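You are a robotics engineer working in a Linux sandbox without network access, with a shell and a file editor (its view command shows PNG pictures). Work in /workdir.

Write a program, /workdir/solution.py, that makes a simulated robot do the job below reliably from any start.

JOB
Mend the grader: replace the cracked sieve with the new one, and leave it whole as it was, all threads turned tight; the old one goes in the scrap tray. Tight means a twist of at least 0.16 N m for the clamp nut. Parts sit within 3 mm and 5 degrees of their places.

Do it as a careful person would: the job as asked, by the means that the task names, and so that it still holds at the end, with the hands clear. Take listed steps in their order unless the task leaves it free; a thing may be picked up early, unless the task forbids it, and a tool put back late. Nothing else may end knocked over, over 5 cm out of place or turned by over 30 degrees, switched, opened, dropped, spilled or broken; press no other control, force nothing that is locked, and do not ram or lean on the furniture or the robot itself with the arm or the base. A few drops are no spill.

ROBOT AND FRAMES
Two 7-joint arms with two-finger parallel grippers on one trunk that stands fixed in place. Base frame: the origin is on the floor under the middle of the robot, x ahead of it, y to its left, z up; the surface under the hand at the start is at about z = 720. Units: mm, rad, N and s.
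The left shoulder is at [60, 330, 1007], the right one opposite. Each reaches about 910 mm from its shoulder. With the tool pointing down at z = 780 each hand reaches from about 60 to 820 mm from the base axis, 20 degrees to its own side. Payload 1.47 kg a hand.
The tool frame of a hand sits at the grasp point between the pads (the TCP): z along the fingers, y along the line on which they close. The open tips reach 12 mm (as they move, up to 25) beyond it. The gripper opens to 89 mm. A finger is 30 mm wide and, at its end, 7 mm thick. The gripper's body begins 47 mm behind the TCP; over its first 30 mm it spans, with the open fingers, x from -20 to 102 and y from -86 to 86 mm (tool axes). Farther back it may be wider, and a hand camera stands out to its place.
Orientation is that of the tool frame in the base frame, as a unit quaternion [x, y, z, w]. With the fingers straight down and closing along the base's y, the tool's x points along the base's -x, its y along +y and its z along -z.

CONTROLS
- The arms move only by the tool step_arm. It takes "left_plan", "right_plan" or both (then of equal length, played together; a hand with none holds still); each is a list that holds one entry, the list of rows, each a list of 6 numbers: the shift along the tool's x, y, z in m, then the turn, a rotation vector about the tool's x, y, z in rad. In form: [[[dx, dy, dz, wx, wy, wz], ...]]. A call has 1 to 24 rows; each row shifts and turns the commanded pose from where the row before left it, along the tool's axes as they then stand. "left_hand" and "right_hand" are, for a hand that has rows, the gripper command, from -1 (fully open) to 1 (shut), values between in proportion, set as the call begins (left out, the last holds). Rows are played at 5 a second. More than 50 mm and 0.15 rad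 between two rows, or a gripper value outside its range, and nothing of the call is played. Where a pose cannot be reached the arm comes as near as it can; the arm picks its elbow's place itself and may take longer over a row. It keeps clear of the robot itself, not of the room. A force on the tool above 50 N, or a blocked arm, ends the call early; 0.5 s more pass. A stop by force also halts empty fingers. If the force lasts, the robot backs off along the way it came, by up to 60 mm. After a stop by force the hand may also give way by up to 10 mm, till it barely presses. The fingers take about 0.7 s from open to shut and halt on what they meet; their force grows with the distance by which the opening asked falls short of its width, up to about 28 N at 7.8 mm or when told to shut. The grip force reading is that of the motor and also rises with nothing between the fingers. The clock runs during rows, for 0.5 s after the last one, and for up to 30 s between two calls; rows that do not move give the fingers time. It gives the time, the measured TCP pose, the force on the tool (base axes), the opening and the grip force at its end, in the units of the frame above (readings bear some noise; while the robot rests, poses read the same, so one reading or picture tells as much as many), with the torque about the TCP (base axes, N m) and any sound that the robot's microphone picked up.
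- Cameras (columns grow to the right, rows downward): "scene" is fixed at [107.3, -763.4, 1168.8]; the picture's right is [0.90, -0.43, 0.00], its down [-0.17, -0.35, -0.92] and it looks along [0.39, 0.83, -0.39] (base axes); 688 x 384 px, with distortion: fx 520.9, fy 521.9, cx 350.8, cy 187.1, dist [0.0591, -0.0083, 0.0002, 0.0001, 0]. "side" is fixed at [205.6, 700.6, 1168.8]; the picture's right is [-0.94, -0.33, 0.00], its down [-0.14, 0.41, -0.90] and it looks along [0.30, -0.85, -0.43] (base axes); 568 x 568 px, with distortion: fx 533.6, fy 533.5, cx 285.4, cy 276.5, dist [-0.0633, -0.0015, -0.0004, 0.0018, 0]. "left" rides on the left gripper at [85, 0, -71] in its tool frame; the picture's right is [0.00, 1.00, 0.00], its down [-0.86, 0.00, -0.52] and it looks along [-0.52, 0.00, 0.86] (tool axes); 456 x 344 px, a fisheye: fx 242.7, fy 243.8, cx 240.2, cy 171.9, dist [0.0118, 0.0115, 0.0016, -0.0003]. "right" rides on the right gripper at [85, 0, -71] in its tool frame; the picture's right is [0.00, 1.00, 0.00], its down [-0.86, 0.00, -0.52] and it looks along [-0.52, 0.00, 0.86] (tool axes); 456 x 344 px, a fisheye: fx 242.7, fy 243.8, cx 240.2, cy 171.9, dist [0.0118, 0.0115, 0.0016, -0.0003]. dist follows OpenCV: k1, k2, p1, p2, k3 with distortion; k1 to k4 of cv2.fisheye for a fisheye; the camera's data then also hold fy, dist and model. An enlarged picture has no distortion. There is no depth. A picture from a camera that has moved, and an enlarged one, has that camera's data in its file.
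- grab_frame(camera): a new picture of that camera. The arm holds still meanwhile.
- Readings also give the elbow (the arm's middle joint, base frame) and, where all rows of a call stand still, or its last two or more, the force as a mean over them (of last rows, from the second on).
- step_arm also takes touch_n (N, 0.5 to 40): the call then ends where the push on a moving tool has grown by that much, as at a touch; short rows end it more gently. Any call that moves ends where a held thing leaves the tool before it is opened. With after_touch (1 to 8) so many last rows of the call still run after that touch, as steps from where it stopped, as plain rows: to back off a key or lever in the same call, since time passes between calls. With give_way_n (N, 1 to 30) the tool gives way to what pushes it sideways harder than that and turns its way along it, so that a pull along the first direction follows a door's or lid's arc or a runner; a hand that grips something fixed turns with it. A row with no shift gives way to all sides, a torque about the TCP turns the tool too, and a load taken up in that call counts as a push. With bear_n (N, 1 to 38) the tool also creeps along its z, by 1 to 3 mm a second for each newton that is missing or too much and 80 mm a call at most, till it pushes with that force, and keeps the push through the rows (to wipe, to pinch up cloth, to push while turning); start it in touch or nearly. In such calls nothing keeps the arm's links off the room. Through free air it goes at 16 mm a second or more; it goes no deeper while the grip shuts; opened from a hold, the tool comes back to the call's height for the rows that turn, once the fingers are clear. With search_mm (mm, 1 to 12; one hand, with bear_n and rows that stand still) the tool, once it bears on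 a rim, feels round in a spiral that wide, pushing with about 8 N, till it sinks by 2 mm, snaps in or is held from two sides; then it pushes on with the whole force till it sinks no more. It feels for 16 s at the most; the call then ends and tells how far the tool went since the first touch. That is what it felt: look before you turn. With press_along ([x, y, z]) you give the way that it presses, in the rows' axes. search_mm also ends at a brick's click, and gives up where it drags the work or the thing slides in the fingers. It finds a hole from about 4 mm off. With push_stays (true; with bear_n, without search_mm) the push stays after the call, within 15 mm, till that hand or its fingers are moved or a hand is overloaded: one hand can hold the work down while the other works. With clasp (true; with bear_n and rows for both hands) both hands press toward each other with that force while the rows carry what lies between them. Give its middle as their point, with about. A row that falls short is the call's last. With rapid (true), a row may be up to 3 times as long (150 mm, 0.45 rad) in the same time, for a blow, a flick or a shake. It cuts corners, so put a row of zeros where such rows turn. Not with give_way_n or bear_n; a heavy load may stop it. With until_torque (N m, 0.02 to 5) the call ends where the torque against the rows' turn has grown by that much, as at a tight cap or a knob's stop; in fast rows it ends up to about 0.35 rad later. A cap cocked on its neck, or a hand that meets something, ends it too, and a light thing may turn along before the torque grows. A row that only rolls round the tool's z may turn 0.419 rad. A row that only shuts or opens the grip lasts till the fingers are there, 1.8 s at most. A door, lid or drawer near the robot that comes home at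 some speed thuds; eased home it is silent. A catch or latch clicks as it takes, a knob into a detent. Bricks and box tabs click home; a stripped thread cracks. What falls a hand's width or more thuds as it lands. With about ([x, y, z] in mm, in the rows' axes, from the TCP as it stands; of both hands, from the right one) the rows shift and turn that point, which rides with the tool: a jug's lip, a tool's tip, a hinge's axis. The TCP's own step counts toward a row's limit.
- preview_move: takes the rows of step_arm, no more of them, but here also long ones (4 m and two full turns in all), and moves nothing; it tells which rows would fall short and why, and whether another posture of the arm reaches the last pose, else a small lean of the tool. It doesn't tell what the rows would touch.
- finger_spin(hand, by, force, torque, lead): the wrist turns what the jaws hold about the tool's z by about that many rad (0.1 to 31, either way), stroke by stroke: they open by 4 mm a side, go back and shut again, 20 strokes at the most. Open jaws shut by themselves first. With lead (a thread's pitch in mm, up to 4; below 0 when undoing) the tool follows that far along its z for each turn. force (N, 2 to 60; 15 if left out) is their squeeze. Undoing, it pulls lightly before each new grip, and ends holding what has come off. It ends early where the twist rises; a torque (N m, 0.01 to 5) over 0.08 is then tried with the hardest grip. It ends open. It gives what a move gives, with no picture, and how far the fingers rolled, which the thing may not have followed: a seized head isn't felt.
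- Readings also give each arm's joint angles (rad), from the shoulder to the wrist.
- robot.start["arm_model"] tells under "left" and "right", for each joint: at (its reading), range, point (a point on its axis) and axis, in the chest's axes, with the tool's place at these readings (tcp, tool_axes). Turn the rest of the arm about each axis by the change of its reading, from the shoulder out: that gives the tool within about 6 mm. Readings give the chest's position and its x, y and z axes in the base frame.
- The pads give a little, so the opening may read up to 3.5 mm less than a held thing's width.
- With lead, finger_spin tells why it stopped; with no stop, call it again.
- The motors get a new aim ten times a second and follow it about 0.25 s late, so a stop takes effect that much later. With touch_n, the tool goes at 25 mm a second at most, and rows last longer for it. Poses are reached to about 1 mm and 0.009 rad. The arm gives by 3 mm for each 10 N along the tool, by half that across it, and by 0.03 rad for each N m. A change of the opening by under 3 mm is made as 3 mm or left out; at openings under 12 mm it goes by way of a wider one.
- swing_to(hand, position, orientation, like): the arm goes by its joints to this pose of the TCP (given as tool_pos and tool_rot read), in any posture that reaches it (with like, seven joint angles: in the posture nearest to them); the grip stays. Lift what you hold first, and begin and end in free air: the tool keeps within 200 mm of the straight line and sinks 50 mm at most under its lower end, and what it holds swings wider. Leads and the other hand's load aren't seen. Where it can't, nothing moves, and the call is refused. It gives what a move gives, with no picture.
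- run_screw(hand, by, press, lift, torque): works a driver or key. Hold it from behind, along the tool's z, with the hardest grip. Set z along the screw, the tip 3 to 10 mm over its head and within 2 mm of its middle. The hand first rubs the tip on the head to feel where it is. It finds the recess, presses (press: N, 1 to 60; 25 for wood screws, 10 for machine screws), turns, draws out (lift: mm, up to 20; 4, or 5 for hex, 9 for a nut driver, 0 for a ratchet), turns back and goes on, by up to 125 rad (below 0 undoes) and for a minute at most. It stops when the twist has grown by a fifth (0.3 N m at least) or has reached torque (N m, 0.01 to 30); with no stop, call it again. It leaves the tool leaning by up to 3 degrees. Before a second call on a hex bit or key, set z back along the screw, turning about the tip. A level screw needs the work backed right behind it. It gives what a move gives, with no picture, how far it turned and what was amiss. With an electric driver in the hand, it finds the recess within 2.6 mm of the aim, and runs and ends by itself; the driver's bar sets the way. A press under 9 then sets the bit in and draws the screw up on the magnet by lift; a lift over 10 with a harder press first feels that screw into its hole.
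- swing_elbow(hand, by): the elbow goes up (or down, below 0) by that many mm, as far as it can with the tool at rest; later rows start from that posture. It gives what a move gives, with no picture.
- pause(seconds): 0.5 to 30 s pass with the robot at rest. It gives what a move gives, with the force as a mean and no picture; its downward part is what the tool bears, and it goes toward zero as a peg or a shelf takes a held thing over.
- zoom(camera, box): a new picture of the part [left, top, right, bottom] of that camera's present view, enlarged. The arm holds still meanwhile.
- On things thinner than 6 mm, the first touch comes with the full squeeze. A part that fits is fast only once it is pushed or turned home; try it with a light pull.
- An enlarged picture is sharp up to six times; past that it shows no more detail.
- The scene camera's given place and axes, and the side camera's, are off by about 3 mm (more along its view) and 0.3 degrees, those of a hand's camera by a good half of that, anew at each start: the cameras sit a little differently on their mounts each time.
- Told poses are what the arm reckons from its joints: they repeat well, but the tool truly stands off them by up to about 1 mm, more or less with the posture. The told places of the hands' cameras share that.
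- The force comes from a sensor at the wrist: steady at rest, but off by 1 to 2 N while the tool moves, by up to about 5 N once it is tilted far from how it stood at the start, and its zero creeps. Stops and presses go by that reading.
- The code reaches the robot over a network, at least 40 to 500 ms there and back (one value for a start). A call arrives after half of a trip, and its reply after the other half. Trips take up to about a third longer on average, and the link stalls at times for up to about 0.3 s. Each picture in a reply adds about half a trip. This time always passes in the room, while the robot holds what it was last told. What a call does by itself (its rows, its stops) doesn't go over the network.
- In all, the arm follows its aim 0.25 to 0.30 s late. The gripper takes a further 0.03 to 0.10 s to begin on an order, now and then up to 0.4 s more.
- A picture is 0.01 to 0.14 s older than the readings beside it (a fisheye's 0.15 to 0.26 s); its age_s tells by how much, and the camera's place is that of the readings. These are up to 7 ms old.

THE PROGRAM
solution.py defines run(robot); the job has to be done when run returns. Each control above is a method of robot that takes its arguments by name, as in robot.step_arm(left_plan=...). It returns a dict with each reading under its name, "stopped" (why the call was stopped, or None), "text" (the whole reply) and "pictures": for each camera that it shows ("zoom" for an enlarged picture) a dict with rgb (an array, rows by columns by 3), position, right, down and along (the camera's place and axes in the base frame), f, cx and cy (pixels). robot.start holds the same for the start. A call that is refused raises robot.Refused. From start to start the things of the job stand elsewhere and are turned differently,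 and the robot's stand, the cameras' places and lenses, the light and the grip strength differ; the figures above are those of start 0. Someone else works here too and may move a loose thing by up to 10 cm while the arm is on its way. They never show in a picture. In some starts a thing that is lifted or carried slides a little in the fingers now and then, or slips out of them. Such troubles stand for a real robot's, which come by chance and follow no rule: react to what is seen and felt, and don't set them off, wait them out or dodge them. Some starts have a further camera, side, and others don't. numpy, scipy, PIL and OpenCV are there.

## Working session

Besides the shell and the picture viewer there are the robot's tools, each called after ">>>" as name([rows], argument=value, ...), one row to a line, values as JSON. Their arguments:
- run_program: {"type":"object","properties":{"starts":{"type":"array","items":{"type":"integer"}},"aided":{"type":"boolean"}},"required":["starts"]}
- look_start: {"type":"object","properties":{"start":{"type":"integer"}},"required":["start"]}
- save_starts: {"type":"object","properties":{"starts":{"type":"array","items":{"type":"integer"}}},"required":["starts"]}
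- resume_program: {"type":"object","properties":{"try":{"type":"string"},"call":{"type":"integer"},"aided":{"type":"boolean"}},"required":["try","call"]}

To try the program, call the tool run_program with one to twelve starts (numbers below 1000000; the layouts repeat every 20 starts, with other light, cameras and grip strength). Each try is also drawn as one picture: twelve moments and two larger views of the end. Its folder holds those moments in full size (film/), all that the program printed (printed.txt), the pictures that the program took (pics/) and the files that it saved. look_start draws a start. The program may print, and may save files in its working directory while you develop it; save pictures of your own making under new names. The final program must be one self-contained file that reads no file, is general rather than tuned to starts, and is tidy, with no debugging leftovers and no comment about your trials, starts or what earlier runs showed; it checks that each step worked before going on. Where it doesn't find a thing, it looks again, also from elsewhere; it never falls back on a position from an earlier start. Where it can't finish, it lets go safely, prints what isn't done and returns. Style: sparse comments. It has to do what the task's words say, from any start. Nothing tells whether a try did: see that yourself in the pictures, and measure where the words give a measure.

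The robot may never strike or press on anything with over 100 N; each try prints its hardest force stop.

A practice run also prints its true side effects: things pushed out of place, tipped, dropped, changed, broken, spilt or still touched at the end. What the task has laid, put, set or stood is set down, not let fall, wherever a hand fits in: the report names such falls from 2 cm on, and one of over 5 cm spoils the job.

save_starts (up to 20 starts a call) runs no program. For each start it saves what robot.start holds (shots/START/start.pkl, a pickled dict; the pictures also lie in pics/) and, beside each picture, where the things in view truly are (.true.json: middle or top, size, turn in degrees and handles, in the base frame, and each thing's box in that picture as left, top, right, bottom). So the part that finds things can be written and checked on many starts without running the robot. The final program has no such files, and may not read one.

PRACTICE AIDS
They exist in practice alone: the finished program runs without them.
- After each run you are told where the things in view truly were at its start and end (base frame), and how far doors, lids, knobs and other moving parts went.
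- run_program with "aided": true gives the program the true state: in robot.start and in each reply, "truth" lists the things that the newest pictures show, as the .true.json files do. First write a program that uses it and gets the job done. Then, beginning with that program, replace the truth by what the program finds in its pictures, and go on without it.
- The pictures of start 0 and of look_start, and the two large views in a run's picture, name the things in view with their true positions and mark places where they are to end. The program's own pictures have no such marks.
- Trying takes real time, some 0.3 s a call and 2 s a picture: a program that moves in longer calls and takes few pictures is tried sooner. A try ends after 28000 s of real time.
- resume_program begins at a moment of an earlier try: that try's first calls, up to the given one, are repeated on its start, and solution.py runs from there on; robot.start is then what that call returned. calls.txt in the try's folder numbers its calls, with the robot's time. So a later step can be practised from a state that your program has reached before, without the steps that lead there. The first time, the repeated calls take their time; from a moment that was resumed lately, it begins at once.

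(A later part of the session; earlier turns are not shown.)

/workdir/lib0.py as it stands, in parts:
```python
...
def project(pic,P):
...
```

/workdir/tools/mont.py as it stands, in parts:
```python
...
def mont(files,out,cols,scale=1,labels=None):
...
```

>>> resume_program(try="runs/014_start0", call=417, aided=true)

```text
start 0: the program ran to its end; ended at 1007 s after 170 calls; force stops 0; side effects: grader knob is still touched; picture: runs/016_start0/film.png
truly, at the start (base frame, mm): green sieve middle [507.0, -100.0, 759.0], turned -90.0 degrees; blue sieve middle [507.0, -100.0, 780.0], turned -90.0 degrees; new sieve middle [407.0, -279.0, 733.0], turned 169.0 degrees; red sieve middle [507.0, -100.0, 822.0], turned -90.0 degrees; grader lid middle [507.0, -100.0, 844.0], turned -90.0 degrees; clamp nut middle [507.0, -100.0, 869.0], turned -90.0 degrees; cracked sieve middle [507.0, -100.0, 801.0], turned -90.0 degrees; scrap tray top [424.0, 149.0, 724.0], turned -106.0 degrees; scrap tray middle [424.0, 149.0, 737.0], turned -106.0 degrees; spindle middle [597.0, 325.0, 765.0], turned -90.0 degrees; grader base middle [507.0, -100.0, 795.0], turned -90.0 degrees; thumb nut middle [447.0, 330.0, 728.0], turned -90.0 degrees; red plug middle [394.0, -446.0, 726.0], turned 0.0 degrees; blue plug middle [488.0, -474.0, 726.0], turned 0.0 degrees; die block middle [597.0, 365.0, 738.0], turned -90.0 degrees; thumb nut middle [447.0, 410.0, 728.0], turned -90.0 degrees
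truly, at the end (base frame, mm): green sieve middle [509.0, -101.0, 759.0], turned -92.0 degrees; blue sieve middle [508.0, -101.0, 780.0], turned -93.0 degrees; new sieve middle [509.0, -101.0, 801.0], turned 168.0 degrees; red sieve middle [508.0, -100.0, 822.0], turned -99.0 degrees; grader lid middle [508.0, -100.0, 844.0], turned -103.0 degrees; clamp nut middle [509.0, -101.0, 868.0], turned -151.0 degrees; cracked sieve middle [424.0, 150.0, 737.0], turned -96.0 degrees; scrap tray top [424.0, 149.0, 724.0], turned -106.0 degrees; grader base middle [509.0, -101.0, 795.0], turned -92.0 degrees; thumb nut middle [447.0, 330.0, 728.0], turned -90.0 degrees; thumb nut middle [447.0, 410.0, 728.0], turned -90.0 degrees; spindle middle [597.0, 325.0, 765.0], turned -90.0 degrees; scrap tray middle [424.0, 149.0, 737.0], turned -106.0 degrees; cup die middle [597.0, 410.0, 756.0], turned -90.0 degrees; leaflet middle [830.0, -81.0, 853.0], turned -100.0 degrees; die block middle [597.0, 365.0, 738.0], turned -90.0 degrees
 13.4] [0.26, 0.21, 0.1, 0.11] 39.7 [-131.0, -92.0] -39.0 None []
8 z 881.8 yaw -82.3 [-5.9, -3.7, 12.4] [0.1, 0.06, 0.01, -0.01] 39.2 [-131.0, -92.0] -39.0 None []
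9 z 881.5 yaw -87.6 [-5.7, -3.9, 12.7] [0.21, 0.11, 0.2, 0.18] 38.7 [-135.0, -92.0] -43.0 None []
10 z 880.8 yaw -93.2 [-5.3, -4.0, 12.1] [0.32, 0.19, 0.17, 0.18] 38.4 [-139.0, -92.0] -47.0 None []
11 z 880.6 yaw -98.8 [-6.4, -3.7, 11.6] [0.48, 0.17, 0.25, 0.32] 38.4 [-144.0, -92.0] -52.0 None []
12 z 880.5 yaw -104.3 [-6.0, -3.9, 11.3] [0.46, 0.31, 0.37, 0.12] 38.7 [-148.0, -92.0] -56.0 None []
13 z 880.2 yaw -110.0 [-6.8, -4.3, 13.3] [0.55, 0.32, 0.41, 0.14] 38.7 [-152.0, -92.0] -60.0 None []
14 z 879.5 yaw -116.0 [-6.3, -3.0, 12.5] [0.44, 0.29, 0.2, 0.09] 39.7 [-153.0, -92.0] -61.0 None []
15 z 878.7 yaw -121.4 [-4.6, -1.2, 11.7] [0.4, 0.2, 0.15, 0.04] 39.7 [-153.0, -92.0] -61.0 None []
16 z 877.6 yaw -127.9 [-4.1, -2.0, 12.6] [0.23, 0.23, 0.11, -0.02] 39.7 [-154.0, -92.0] -62.0 None []
17 z 876.8 yaw -133.5 [-2.6, -0.2, 11.8] [0.13, 0.08, 0.09, -0.02] 39.2 [-154.0, -92.0] -62.0 None []
18 z 875.9 yaw -138.9 [-3.2, -0.5, 12.3] [0.36, 0.33, 0.23, 0.29] 38.4 [-154.0, -92.0] -62.0 None []
19 z 875.0 yaw -144.5 [-0.1, -0.3, 9.3] [0.4, 0.25, 0.15, 0.15] 39.2 [-155.0, -92.0] -63.0 None []
20 z 874.1 yaw -150.0 [-0.8, -0.4, 11.1] [0.4, 0.26, 0.15, 0.06] 39.7 [-155.0, -92.0] -63.0 None []
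21 z 873.0 yaw -156.3 [-0.5, -0.5, 11.0] [0.3, 0.31, 0.17, -0.01] 39.7 [-155.0, -92.0] -63.0 None []
0 z 872.6 yaw -155.2 [-2.1, 0.2, 12.6] [-0.29, -0.33, -0.09, 0.01] 39.7 [-155.0, -92.0] -63.0 None []
-1 z 872.2 yaw -153.0 [-2.1, 0.1, 12.7] [-0.35, -0.28, -0.25, 0.04] 39.7 [-154.0, -92.0] -62.0 None []
-2 z 871.7 yaw -150.3 [-1.0, 0.3, 10.9] [-0.28, -0.2, -0.05, -0.1] 39.7 [-154.0, -92.0] -62.0 None []
-3 z 871.3 yaw -148.0 [-1.2, -0.1, 12.3] [-0.23, -0.19, -0.18, -0.07] 39.2 [-154.0, -92.0] -62.0 None []
-4 z 871.0 yaw -145.9 [0.5, 2.0, 10.0] [-0.21, -0.03, -0.1, 0.04] 39.2 [-154.0, -92.0] -62.0 None []
-5 z 870.5 yaw -143.2 [-0.6, 0.9, 11.5] [-0.12, -0.13, 0.11, -0.03] 38.7 [-154.0, -92.0] -62.0 None []
-6 z 870.1 yaw -141.0 [-0.8, 1.5, 11.7] [-0.28, 0.04, -0.09, -0.01] 38.7 [-153.0, -92.0] -61.0 None []
-7 z 869.5 yaw -139.1 [-1.1, 1.2, 11.9] [-0.31, -0.22, -0.03, -0.22] 38.4 [-153.0, -92.0] -61.0 None []
-8 z 869.2 yaw -137.1 [-1.7, 0.8, 13.4] [-0.44, -0.26, -0.22, -0.09] 38.4 [-152.0, -92.0] -60.0 None []
-9 z 869.0 yaw -134.5 [-1.5, 1.1, 12.8] [-0.54, -0.36, -0.17, -0.16] 38.4 [-151.0, -92.0] -59.0 None []
```

```bash
cd /workdir; cut -c1-900 runs/016_start0/printed.txt | head -8
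```

```text
['t: 812.6', 'right_tool_pos: [508.0, -100.8, 883.9]', 'right_tool_rot: [0.268, 0.963, 0.0, 0.0]', 'right_wrist_force: [-4.9, -3.1, 10.8]', 'right_mean force: [-5.4, -3.52, 11.2]', 'right_still pressing with: 12', 'right_wrist_torque: [0.01, 0.17, 0.01]', 'right_opening: 40.0', 'right_grasp_force: 27.5', 'right_joint angles: [0.054, 0.225, 0.44, 2.037, -0.12, 0.904, -2.039]', 'right_elbow: [170.0, -301.9, 1282.0]', "right joints allow a turn about the tool's z of: [5.236, -1.047]", 'chest position: [-0.4, -0.0, 1007.0]', 'chest axes: [[1.0, 0.0, 0.0003], [0.0, 1.0, 0.0], [-0.0003, 0.0, 1.0]]', 'stops so far: 1, the hardest at 50 N']
press z 883.9 yaw -31.1 [-4.9, -3.1, 10.8] [0.01, -0.01, -0.04, 0.0] 40.0 [-89.0, -92.0] 3.0 None []
0 z 883.8 yaw -36.7 [-5.0, -3.9, 11.3] [0.07, -0.02, -0.04, -0.02] 40.0 [-94.0, -92.0] -2.0 None []
1 z 883.8 yaw -42.5 [-4.8, -3.5, 11.0] [0.07, 0.02, 0.04, -0.05] 40.0 [-100.0, -92.0] -8.0 None []
2 z 883.8 yaw -48.2 [-4.5, -3.3, 11.0] [0.05, 0.03, 0.03, -0.03] 40.0 [-106.0, -92.0] -14.0 None []
3 z 883.7 yaw -53.7 [-5.0, -4.0, 11.2] [0.06, 0.11, 0.05, 0.0] 40.0 [-111.0, -92.0] -19.0 None []
4 z 883.6 yaw -59.2 [-5.5, -4.1, 12.1] [0.18, 0.13, 0.05, 0.02] 40.0 [-117.0, -92.0] -25.0 None []
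5 z 883.4 yaw -65.0 [-5.9, -4.6, 12.7] [0.17, 0.12, 0.09, 0.06] 40.0 [-122.0, -92.0] -30.0 None []
```

```bash
cd /workdir; ls runs/006_start0/pics/*.png | xargs -n1 basename | tr '\n' ' '; echo; ls runs/012_start0/pics/*.png | xargs -n1 basename | tr '\n' ' '; echo
cat > tools/io_.py <<'E'
import json, cv2, numpy as np
def load(path):
    path=path.replace('.png','').replace('.json','')
    d=json.load(open(path+'.json'))
    for k in ('position','right','down','along','dist'):
        if k in d: d[k]=np.array(d[k],float)
    d['rgb']=cv2.imread(path+'.png')[:,:,::-1].copy()
    return d
E
cat > /tmp/o.py <<'E'
import sys; sys.path[:0]=['/workdir','/workdir/tools']
import pickle, glob
from lib0 import *; from io_ import load; from mont import mont
for s in range(6):
    st=pickle.load(open(f'shots/{s}/start.pkl','rb'))
    for h in ('left','right'):
        R=Rot.from_quat(st[h+'_tool_rot']).as_matrix(); p=st['pictures'][h]
        print(s,h,np.round(R.T@(p['position']-st[h+'_tool_pos']),1),np.round(R.T@p['along'],4),p['f'],p['cx'],p['cy'],p['rgb'].shape)
def ortho(pic,c,z,half,res):
    g=np.arange(-half,half+1e-6,res); X,Y=np.meshgrid(g,g)
    uv=project(pic,np.stack([c[0]+X.ravel(),c[1]+Y.ravel(),np.full(X.size,z)],-1)).astype(np.float32).reshape(*X.shape,2)
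    im=cv2.remap(pic['rgb'][:,:,::-1].copy(),uv[...,0],uv[...,1],cv2.INTER_LINEAR)
    return im
z=sorted(glob.glob('runs/006_start0/pics/*zoom.png'))[-4:]
ims=[ortho(load(f),(407,-279),747,65,0.4) for f in z]
z8=sorted(glob.glob('runs/008_start0/pics/*zoom.png'))
ims+=[ortho(load(z8[2]),(589,-249),729,65,0.4),ortho(load(z8[3]),(589,-249),729,65,0.4),ortho(load(z8[4]),(382,-99),740,32.5,0.2),ortho(load(z8[5]),(382,-99),740,32.5,0.2)]
mont(ims,'view/a.png',4)
E
python3 /tmp/o.py
```

```text
110_zoom.png 116_right.png 155_right.png 156_zoom.png 159_right.png 160_zoom.png 163_right.png 164_zoom.png 168_right.png 169_zoom.png 176_right.png 180_right.png 
276_right.png 281_right.png 285_right.png 288_right.png 291_right.png 293_right.png 298_right.png 301_right.png 304_right.png 308_right.png 310_right.png 314_right.png 317_right.png 320_right.png 322_right.png 323_side.png 324_zoom.png 
0 left [ 86.    0.6 -71.9] [-0.5177 -0.0009  0.8556] 242.7 240.2 171.9 (344, 456, 3)
0 right [ 85.   -0.7 -70. ] [-0.5179 -0.0011  0.8555] 242.7 240.2 171.9 (344, 456, 3)
1 left [ 84.3  -0.3 -71.9] [-5.174e-01  3.000e-04  8.557e-01] 242.7 240.2 171.9 (344, 456, 3)
1 right [ 85.    0.6 -70. ] [-5.177e-01  7.000e-04  8.556e-01] 242.7 240.2 171.9 (344, 456, 3)
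2 left [ 84.1  -0.9 -72. ] [-0.5174  0.0034  0.8558] 242.7 240.2 171.9 (344, 456, 3)
2 right [ 85.1   0.6 -69.8] [-0.5168  0.002   0.8561] 242.7 240.2 171.9 (344, 456, 3)
3 left [ 85.7  -0.1 -71.7] [-5.180e-01 -1.000e-04  8.554e-01] 242.7 240.2 171.9 (344, 456, 3)
3 right [ 84.4  -0.1 -70.2] [-5.180e-01 -4.000e-04  8.554e-01] 242.7 240.2 171.9 (344, 456, 3)
4 left [ 85.5   0.3 -71. ] [-5.176e-01 -7.000e-04  8.557e-01] 242.7 240.2 171.9 (344, 456, 3)
4 right [ 84.8  -0.4 -70.1] [-0.5182 -0.0021  0.8552] 242.7 240.2 171.9 (344, 456, 3)
5 left [ 84.6   0.9 -71.7] [-5.198e-01 -4.000e-04  8.544e-01] 242.7 240.2 171.9 (344, 456, 3)
5 right [ 85.8   0.1 -70.2] [-5.189e-01 -4.000e-04  8.548e-01] 242.7 240.2 171.9 (344, 456, 3)
```

View /workdir/view/a.png

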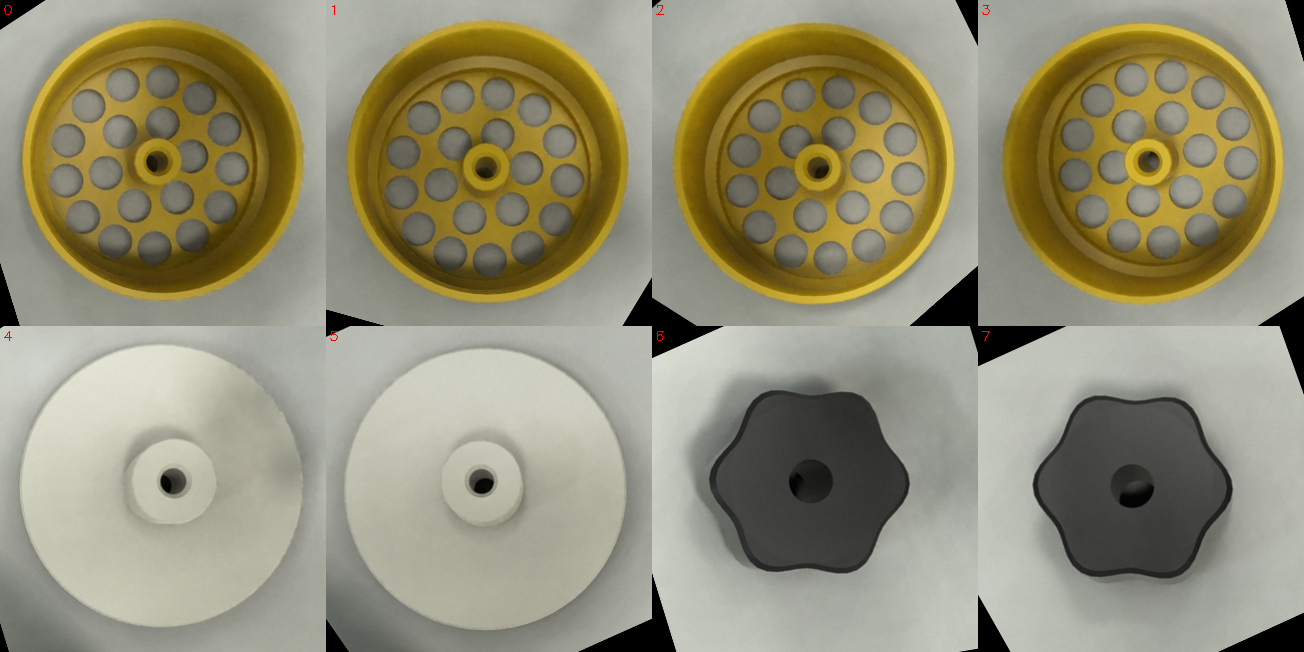

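```bash
mkdir -p /workdir/src; cd /workdir; cat > src/a_vision.py <<'E'
"""Replace the cracked sieve of the button grader.

Units are mm and rad in the base frame. The pose of a part is
[x, y, z of the middle of its foot, lean about x, lean about y, yaw].
"""
import cv2
import numpy as np
from scipy.optimize import least_squares
from scipy.spatial.transform import Rotation

UP = np.array([0.0, 0.0, 1.0])


def rot(vector):
    return cv2.Rodrigues(np.array(vector, float))[0]


def rotvec(matrix):
    return Rotation.from_matrix(matrix).as_rotvec()


def wrap(angle, period=2 * np.pi):
    return (angle + period / 2) % period - period / 2


def unit(v):
    return v / np.linalg.norm(v, axis=-1, keepdims=True)


def apart(a, b):
    return np.linalg.norm(np.asarray(a)[..., :2] - np.asarray(b)[..., :2], axis=-1)


def level(xy, z, yaw=0.0):
    return np.array([xy[0], xy[1], z, 0.0, 0.0, yaw])


def axes_of(pose):
    return rot([pose[3], pose[4], 0]) @ rot(UP * pose[5])


def pose_of(position, axes):
    lean = np.cross(UP, axes[:, 2])
    lean *= np.arctan2(np.linalg.norm(lean), axes[2, 2]) / max(np.linalg.norm(lean), 1e-12)
    flat = rot(-lean) @ axes
    return np.array([*position, lean[0], lean[1], np.arctan2(flat[1, 0], flat[0, 0])])


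def lean_of(pose):
    return np.hypot(pose[3], pose[4])


def ring(radius, z=0.0, n=48, phase=0.0):
    a = phase + np.arange(n) * 2 * np.pi / n
    return np.column_stack([radius * np.cos(a), radius * np.sin(a), np.full(n, float(z))])


def disc(radius, step):
    g = np.arange(-(radius // step), radius // step + 1) * step
    x, y = np.meshgrid(g, g)
    keep = np.hypot(x, y) <= radius
    return np.column_stack([x[keep], y[keep], np.zeros(keep.sum())])


def fingertip(opening):
    """How far the tips reach beyond the TCP."""
    return np.interp(opening, [0, 20, 30, 40, 60, 89], [25, 25.5, 25, 24.4, 21.4, 12.7])


# ---------------------------------------------------------------- pictures

def tint(colours, name):
    r, g, b = colours[..., 0], colours[..., 1], colours[..., 2]
    if name == "yellow":
        return np.minimum(r, g) - b
    if name == "red":
        return r - np.maximum(g, b)
    if name == "green":
        return g - np.maximum(r, b)
    if name == "blue":
        return b - np.maximum(r, g)
    if name == "cream":
        return (r + g) / 2 - b + 0.2 * g
    return -(r + g + b) / 3


class View:
    """A picture with its camera. fix corrects the mount; tool is (position, axes, opening)."""

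    def __init__(self, picture, fix=np.zeros(6), tool=None):
        self.picture, self.tool = picture, tool
        self.rgb = cv2.GaussianBlur(np.asarray(picture["rgb"], np.float32), (0, 0), 0.7)
        self.log = np.log(self.rgb + 10)
        self.eye, self.axes = self.mounted(fix)

    def mounted(self, fix):
        told = np.column_stack([self.picture[k] for k in ("right", "down", "along")])
        return self.picture["position"] + told @ fix[:3], told @ rot(fix[3:])

    def project(self, points, plain=False):
        pic = self.picture
        x, y, z = np.moveaxis((points - self.eye) @ self.axes, -1, 0)
        k = pic.get("dist")
        if pic.get("model") == "fisheye" and not plain:
            r = np.hypot(x, y) + 1e-9
            t = np.arctan2(r, z)
            s = t * np.polyval([k[3], k[2], k[1], k[0], 1], np.minimum(t, 1.5) ** 2) / r
            u, v = x * s, y * s
        else:
            u, v = x / np.maximum(z, 1e-3), y / np.maximum(z, 1e-3)
            if k is not None and not plain:
                q = np.minimum(u * u + v * v, 2)
                s = np.polyval([k[4], k[1], k[0], 1], q)
                u, v = (u * s + 2 * k[2] * u * v + k[3] * (q + 2 * u * u),
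                        v * s + 2 * k[3] * u * v + k[2] * (q + 2 * v * v))
        return np.stack([pic["f"] * u + pic["cx"], pic.get("fy", pic["f"]) * v + pic["cy"]], -1)

    def sample(self, image, points):
        """Values of the image at the points; NaN outside it."""
        uv = np.clip(self.project(points), -9, 9999).astype(np.float32)
        flat = uv.reshape(-1, 2)
        rows = np.resize(flat, (-(-len(flat) // 1024), 1024, 2))
        got = cv2.remap(image, rows, None, cv2.INTER_LINEAR, borderValue=(np.nan,) * 3)
        return got.reshape(-1, *image.shape[2:])[:len(flat)].reshape(*uv.shape[:-1], *image.shape[2:])

    def fingers_hide(self, points):
        hidden = np.zeros(points.shape[:-1], bool)
        if self.tool is not None:
            position, axes, opening = self.tool
            eye, ray = (self.eye - position) @ axes, (points - self.eye) @ axes
            tip = fingertip(opening)
            for x in (17, 0, -17):
                t = (x - eye[0]) / np.minimum(ray[..., 0], -1e-6)
                out, z = np.abs(eye[1] + t * ray[..., 1]) - opening / 2, eye[2] + t * ray[..., 2]
                hidden |= (z < tip + 2) & (out > -2) & (out < 16 + 1.5 * np.maximum(0, tip - 30 - z))
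                hidden |= z < -42
        return hidden


# ---------------------------------------------------------------- parts

class Shape:
    """A turned part: rings of (inner radius, outer radius, foot, top) with rows of holes in its floor."""

    def __init__(self, colour, rings, rims, holes=(), lobes=0.0):
        self.colour, self.rings, self.holes, self.lobes = colour, rings, holes, lobes
        self.radius = max(r[1] for r in rings)
        self.height = max(r[3] for r in rings)
        loops = [ring(r, z, 120) for r, z in rims]
        for loop in loops:
            loop[:, :2] *= self.swell(loop)[:, None]
        for count, radius, size, phase in holes:
            for middle in ring(radius, 0, count, phase):
                loops += [middle + ring(size / 2, z, 14) for z in (0, 3)]
        self.points = np.vstack(loops)
        self.tangents = unit(np.vstack([np.roll(p, -1, 0) - np.roll(p, 1, 0) for p in loops]))
        self.on_rim = np.arange(len(self.points)) < 120 * len(rims)

    def swell(self, p):
        return 1 + self.lobes * (np.cos(6 * np.arctan2(p[..., 1], p[..., 0])) - 1)

    def hit(self, eye, points):
        """Whether the rays from the eye through the points meet the part (in its own frame)."""
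        ray = points - eye
        ray = ray / np.minimum(ray[:, 2:], -1e-6)
        met = np.zeros(len(points), bool)
        for inner, outer, foot, top in self.rings:
            levels = np.linspace(foot, top, int((top - foot) / 1.5) + 2)
            p = eye + (levels - eye[2])[:, None, None] * ray
            r = np.hypot(p[..., 0], p[..., 1]) / (self.swell(p) if self.lobes else 1)
            solid = (r >= inner) & (r <= outer)
            for count, radius, size, phase in self.holes if top <= 3 else ():
                a = wrap(np.arctan2(p[..., 1], p[..., 0]) - phase, 2 * np.pi / count)
                solid &= np.hypot(r * np.cos(a) - radius, r * np.sin(a)) > size / 2
            met |= solid.any(0)
        return met

    def hides(self, pose, eye, points):
        axes = axes_of(pose)
        return self.hit((eye - pose[:3]) @ axes, (points - pose[:3]) @ axes)


def sieve(colour, holes):
    rings = [(53, 56, 6, 27), (49, 52.5, 0, 9), (0, 50, 0, 3), (0, 10, 0, 20)]
    return Shape(colour, rings, [(56, 27), (56, 6)], holes)


YELLOW = sieve("yellow", [(13, 39, 16, 0.0), (6, 19.5, 16, 0.0)])
RED = sieve("red", [(10, 37, 20, 0.0)])
LID = Shape("cream", [(0, 56, 6, 9), (0, 52.5, 0, 6), (0, 15, 9, 28)], [(56, 9), (56, 6)])
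NUT = Shape("dark", [(0, 20, 4, 19), (0, 13, 0, 4)], [(20, 19), (20, 4)], lobes=0.07)
BASE = Shape("dark", [(0, 70, 0, 10)], [(70, 10), (70, 0)])


def outline(view, shape, pose, blockers=()):
    """The visible silhouette: indices of the shape's points, and outward directions in its frame."""
    axes = axes_of(pose)
    eye = (view.eye - pose[:3]) @ axes
    side = unit(np.cross(shape.points - eye, shape.tangents))
    a, b = shape.hit(eye, shape.points + 0.3 * side), shape.hit(eye, shape.points - 0.3 * side)
    out = np.where(a[:, None], -side, side)
    keep = a != b
    for shift in (-2, 2):
        p = (shape.points + shift * out) @ axes.T + pose[:3]
        keep &= np.isfinite(view.sample(view.rgb[..., 0], p)) & ~view.fingers_hide(p)
        for other, other_pose in blockers:
            keep &= ~other.hides(other_pose, view.eye, p)
    return np.flatnonzero(keep), out[keep]


def trace(view, shape, pose, reach, blockers=(), rim_only=False):
    """Edges near the silhouette, as model points and the planes (camera frame) they should lie in."""
    index, out = outline(view, shape, pose, blockers)
    if rim_only:
        index, out = index[shape.on_rim[index]], out[shape.on_rim[index]]
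    if len(index) < 8:
        return np.zeros((0, 3)), np.zeros((0, 3)), 0
    axes = axes_of(pose)
    p = shape.points[index] @ axes.T + pose[:3]
    out, along = out @ axes.T, shape.tangents[index] @ axes.T
    s = np.arange(-reach - 0.5, reach + 0.55, 0.1)
    lines = p[:, None] + s[:, None] * out[:, None]
    image = tint(view.rgb, shape.colour)
    profile = np.mean([view.sample(image, lines + d * along[:, None]) for d in (-0.7, 0, 0.7)], 0)
    drop = np.nan_to_num(profile[:, :-6] - profile[:, 6:])
    drop = cv2.GaussianBlur(drop.astype(np.float32), (7, 1), 1.5)
    peak = drop.argmax(1)
    strength = drop.max(1)
    good = (peak > 0) & (peak < drop.shape[1] - 1) & (strength > max(0.8, 0.15 * np.median(strength)))
    seen = p + s[peak + 3][:, None] * out
    planes = unit(np.cross(seen - view.eye, along)) @ view.axes
    return shape.points[index][good], planes[good], len(index)


def misses(points, planes, pose, eye, axes):
    return (((points @ axes_of(pose).T + pose[:3] - eye) @ axes) * planes).sum(1)


def fit(view, shape, pose, sigma, blockers=(), reaches=(4, 2, 1.2), rim_only=False):
    """Refine a pose; sigma is how well each of its values is known. Also gives the share of edges that agree."""
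    start, sigma = np.array(pose, float), np.maximum(sigma, 1e-6)
    pose, share = start, 0.0
    for reach in reaches:
        points, planes, count = trace(view, shape, pose, reach, blockers, rim_only)
        if len(points) < 8:
            return start, 0.0
        scale = reach / 6

        def errors(x):
            e = misses(points, planes, start + x * sigma, view.eye, view.axes) / scale
            return np.concatenate([np.sign(e) * np.sqrt(np.log1p(e * e)), x])

        pose = start + least_squares(errors, (pose - start) / sigma, max_nfev=30).x * sigma
        share = np.sum(np.abs(misses(points, planes, pose, view.eye, view.axes)) < 0.5) / count
    return pose, share
E
cat > /tmp/g.py <<'E'
import sys; sys.path[:0]=['/workdir/src','/workdir/tools']
from a_vision import *; from io_ import load; from mont import mont
import glob,time
def calibrate(views,shape,pose,rim_only=False,sz=0.01):
    fix=np.zeros(6); p0=pose.copy()
    sig=np.array([9,9,sz,1e-6,1e-6,0.1]+[2]*3+[0.004]*3)
    for reach in (4,2,1.2,1.2):
        for v in views: v.eye,v.axes=v.mounted(fix)
        obs=[trace(v,shape,pose,reach,rim_only=rim_only) for v in views]
        def err(x):
            y=x*sig
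            e=np.concatenate([misses(o[0],o[1],p0+y[:6],*v.mounted(y[6:])) for o,v in zip(obs,views)])/(reach/6)
            return np.concatenate([np.sign(e)*np.sqrt(np.log1p(e*e))*0.3,x])
        y=least_squares(err,np.concatenate([pose-p0,fix])/sig).x*sig; pose=p0+y[:6]; fix=y[6:]
    for v in views: v.eye,v.axes=v.mounted(fix)
    return pose,fix
if __name__=='__main__':
    np.set_printoptions(precision=3,suppress=True)
    vs=[View(load(f)) for f in sorted(glob.glob('runs/006_start0/pics/*zoom.png'))[-4:]]
    pose,fix=calibrate(vs,YELLOW,level((407,-279),720),True); print(pose,fix); np.save('/tmp/fix0.npy',fix)
    for v in vs: print(fit(v,YELLOW,pose,[5,5,5,1e-6,1e-6,1e-6],rim_only=True))
    def blobs(v,pose,col,z):
        g=np.arange(-50,50.01,0.1); X,Y=np.meshgrid(g,g); P=np.stack([X+pose[0],Y+pose[1],0*X+pose[2]+z],-1)
        im=v.sample(tint(v.log,col),P); m=((im<0.35)&(np.hypot(X,Y)<49)).astype(np.uint8)
        n,l,st,c=cv2.connectedComponentsWithStats(m); o=[]
        for k in range(1,n):
            if st[k,4]>8000:
                x,y=c[k]*0.1-50; o.append((np.hypot(x,y),np.degrees(np.arctan2(y,x)),2*np.sqrt(st[k,4]/np.pi)*0.1))
        return np.array(sorted(o,key=lambda t:(t[0]>28,t[1])))
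    for v in vs[:2]:
        o=blobs(v,pose,'yellow',1.5); 
        for sel,n in ((o[:,0]<28,6),(o[:,0]>28,13)):
            print(sel.sum(),o[sel][:,0].mean(),o[sel][:,2].max(),'phase',np.degrees(np.angle(np.exp(1j*n*np.radians(o[sel][:,1]-169)).mean()))/n)
    z8=[View(load(f),fix) for f in sorted(glob.glob('runs/008_start0/pics/*zoom.png'))]
    for v in z8[:2]:
        p,s=fit(v,RED,level((639,31),720),[5,5,5,1e-6,1e-6,1e-6],rim_only=True); print(p,s)
        o=blobs(v,p,'red',1.5); print(len(o),o[:,0].mean(),o[:,2].max(),np.degrees(np.angle(np.exp(10j*np.radians(o[:,1]+94)).mean()))/10)
    for v in z8[2:4]: print(fit(v,LID,level((589,-249),720),[5,5,5,1e-6,1e-6,1e-6]))
    for v in z8[4:6]:
        p,s=fit(v,NUT,level((382,-99),720,np.radians(1)),[5,5,1e-3,1e-6,1e-6,.3]); print(p,s)
        a=np.radians(np.arange(0,360,5.)); r=np.arange(12,25,0.05)
        P=p[:3]+np.stack([np.cos(a+p[5])[:,None]*r,np.sin(a+p[5])[:,None]*r,0*a[:,None]*r+19],-1)
        I=v.sample(v.rgb[...,1],P); e=r[np.argmax(np.diff(I,axis=1),1)]; print(np.median(e.reshape(6,12),0))
E
python3 /tmp/g.py
```

```text
[ 407.305 -279.481  720.      -0.      -0.      -0.001] [0.661 0.042 0.836 0.    0.001 0.   ]
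(array([ 407.33 , -279.463,  720.071,   -0.   ,    0.   ,   -0.001]), np.float64(1.0))
(array([ 407.328, -279.458,  720.02 ,   -0.   ,   -0.   ,   -0.001]), np.float64(1.0))
(array([ 407.167, -279.459,  719.977,   -0.   ,   -0.   ,   -0.001]), np.float64(1.0))
(array([ 407.347, -279.535,  719.916,   -0.   ,   -0.   ,   -0.001]), np.float64(1.0))
6 20.33909583466229 15.35259276218103 phase -0.13854372356622627
13 38.81300758318461 15.553633450087506 phase -0.09540791012762136
6 20.342927934290383 15.113963964524183 phase -0.04502686091159038
13 38.80608877433875 15.387799002274441 phase -0.06020722277015852
[638.569  31.202 720.58   -0.      0.     -0.   ] 1.0
10 36.767778897023064 20.10732416397576 -0.23832592977966188
[638.381  30.845 720.38   -0.     -0.      0.   ] 1.0
10 36.69606839442211 19.9860128583546 -0.2817008444908775
(array([ 588.46 , -249.441,  720.836,    0.   ,   -0.   ,    0.   ]), np.float64(1.0))
(array([ 588.413, -249.33 ,  720.949,    0.   ,   -0.   ,   -0.   ]), np.float64(1.0))
[381.723 -99.803 720.      0.      0.      0.021] 0.7769230769230769
[20.1   19.9   19.35  18.65  18.025 17.5   17.3   17.525 18.025 18.65
 19.3   19.85 ]
[ 380.958 -100.259  720.      -0.       0.       0.023] 0.6850393700787402
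[20.    19.775 19.3   18.6   17.9   17.425 17.25  17.425 17.9   18.55
 19.25  19.825]
```

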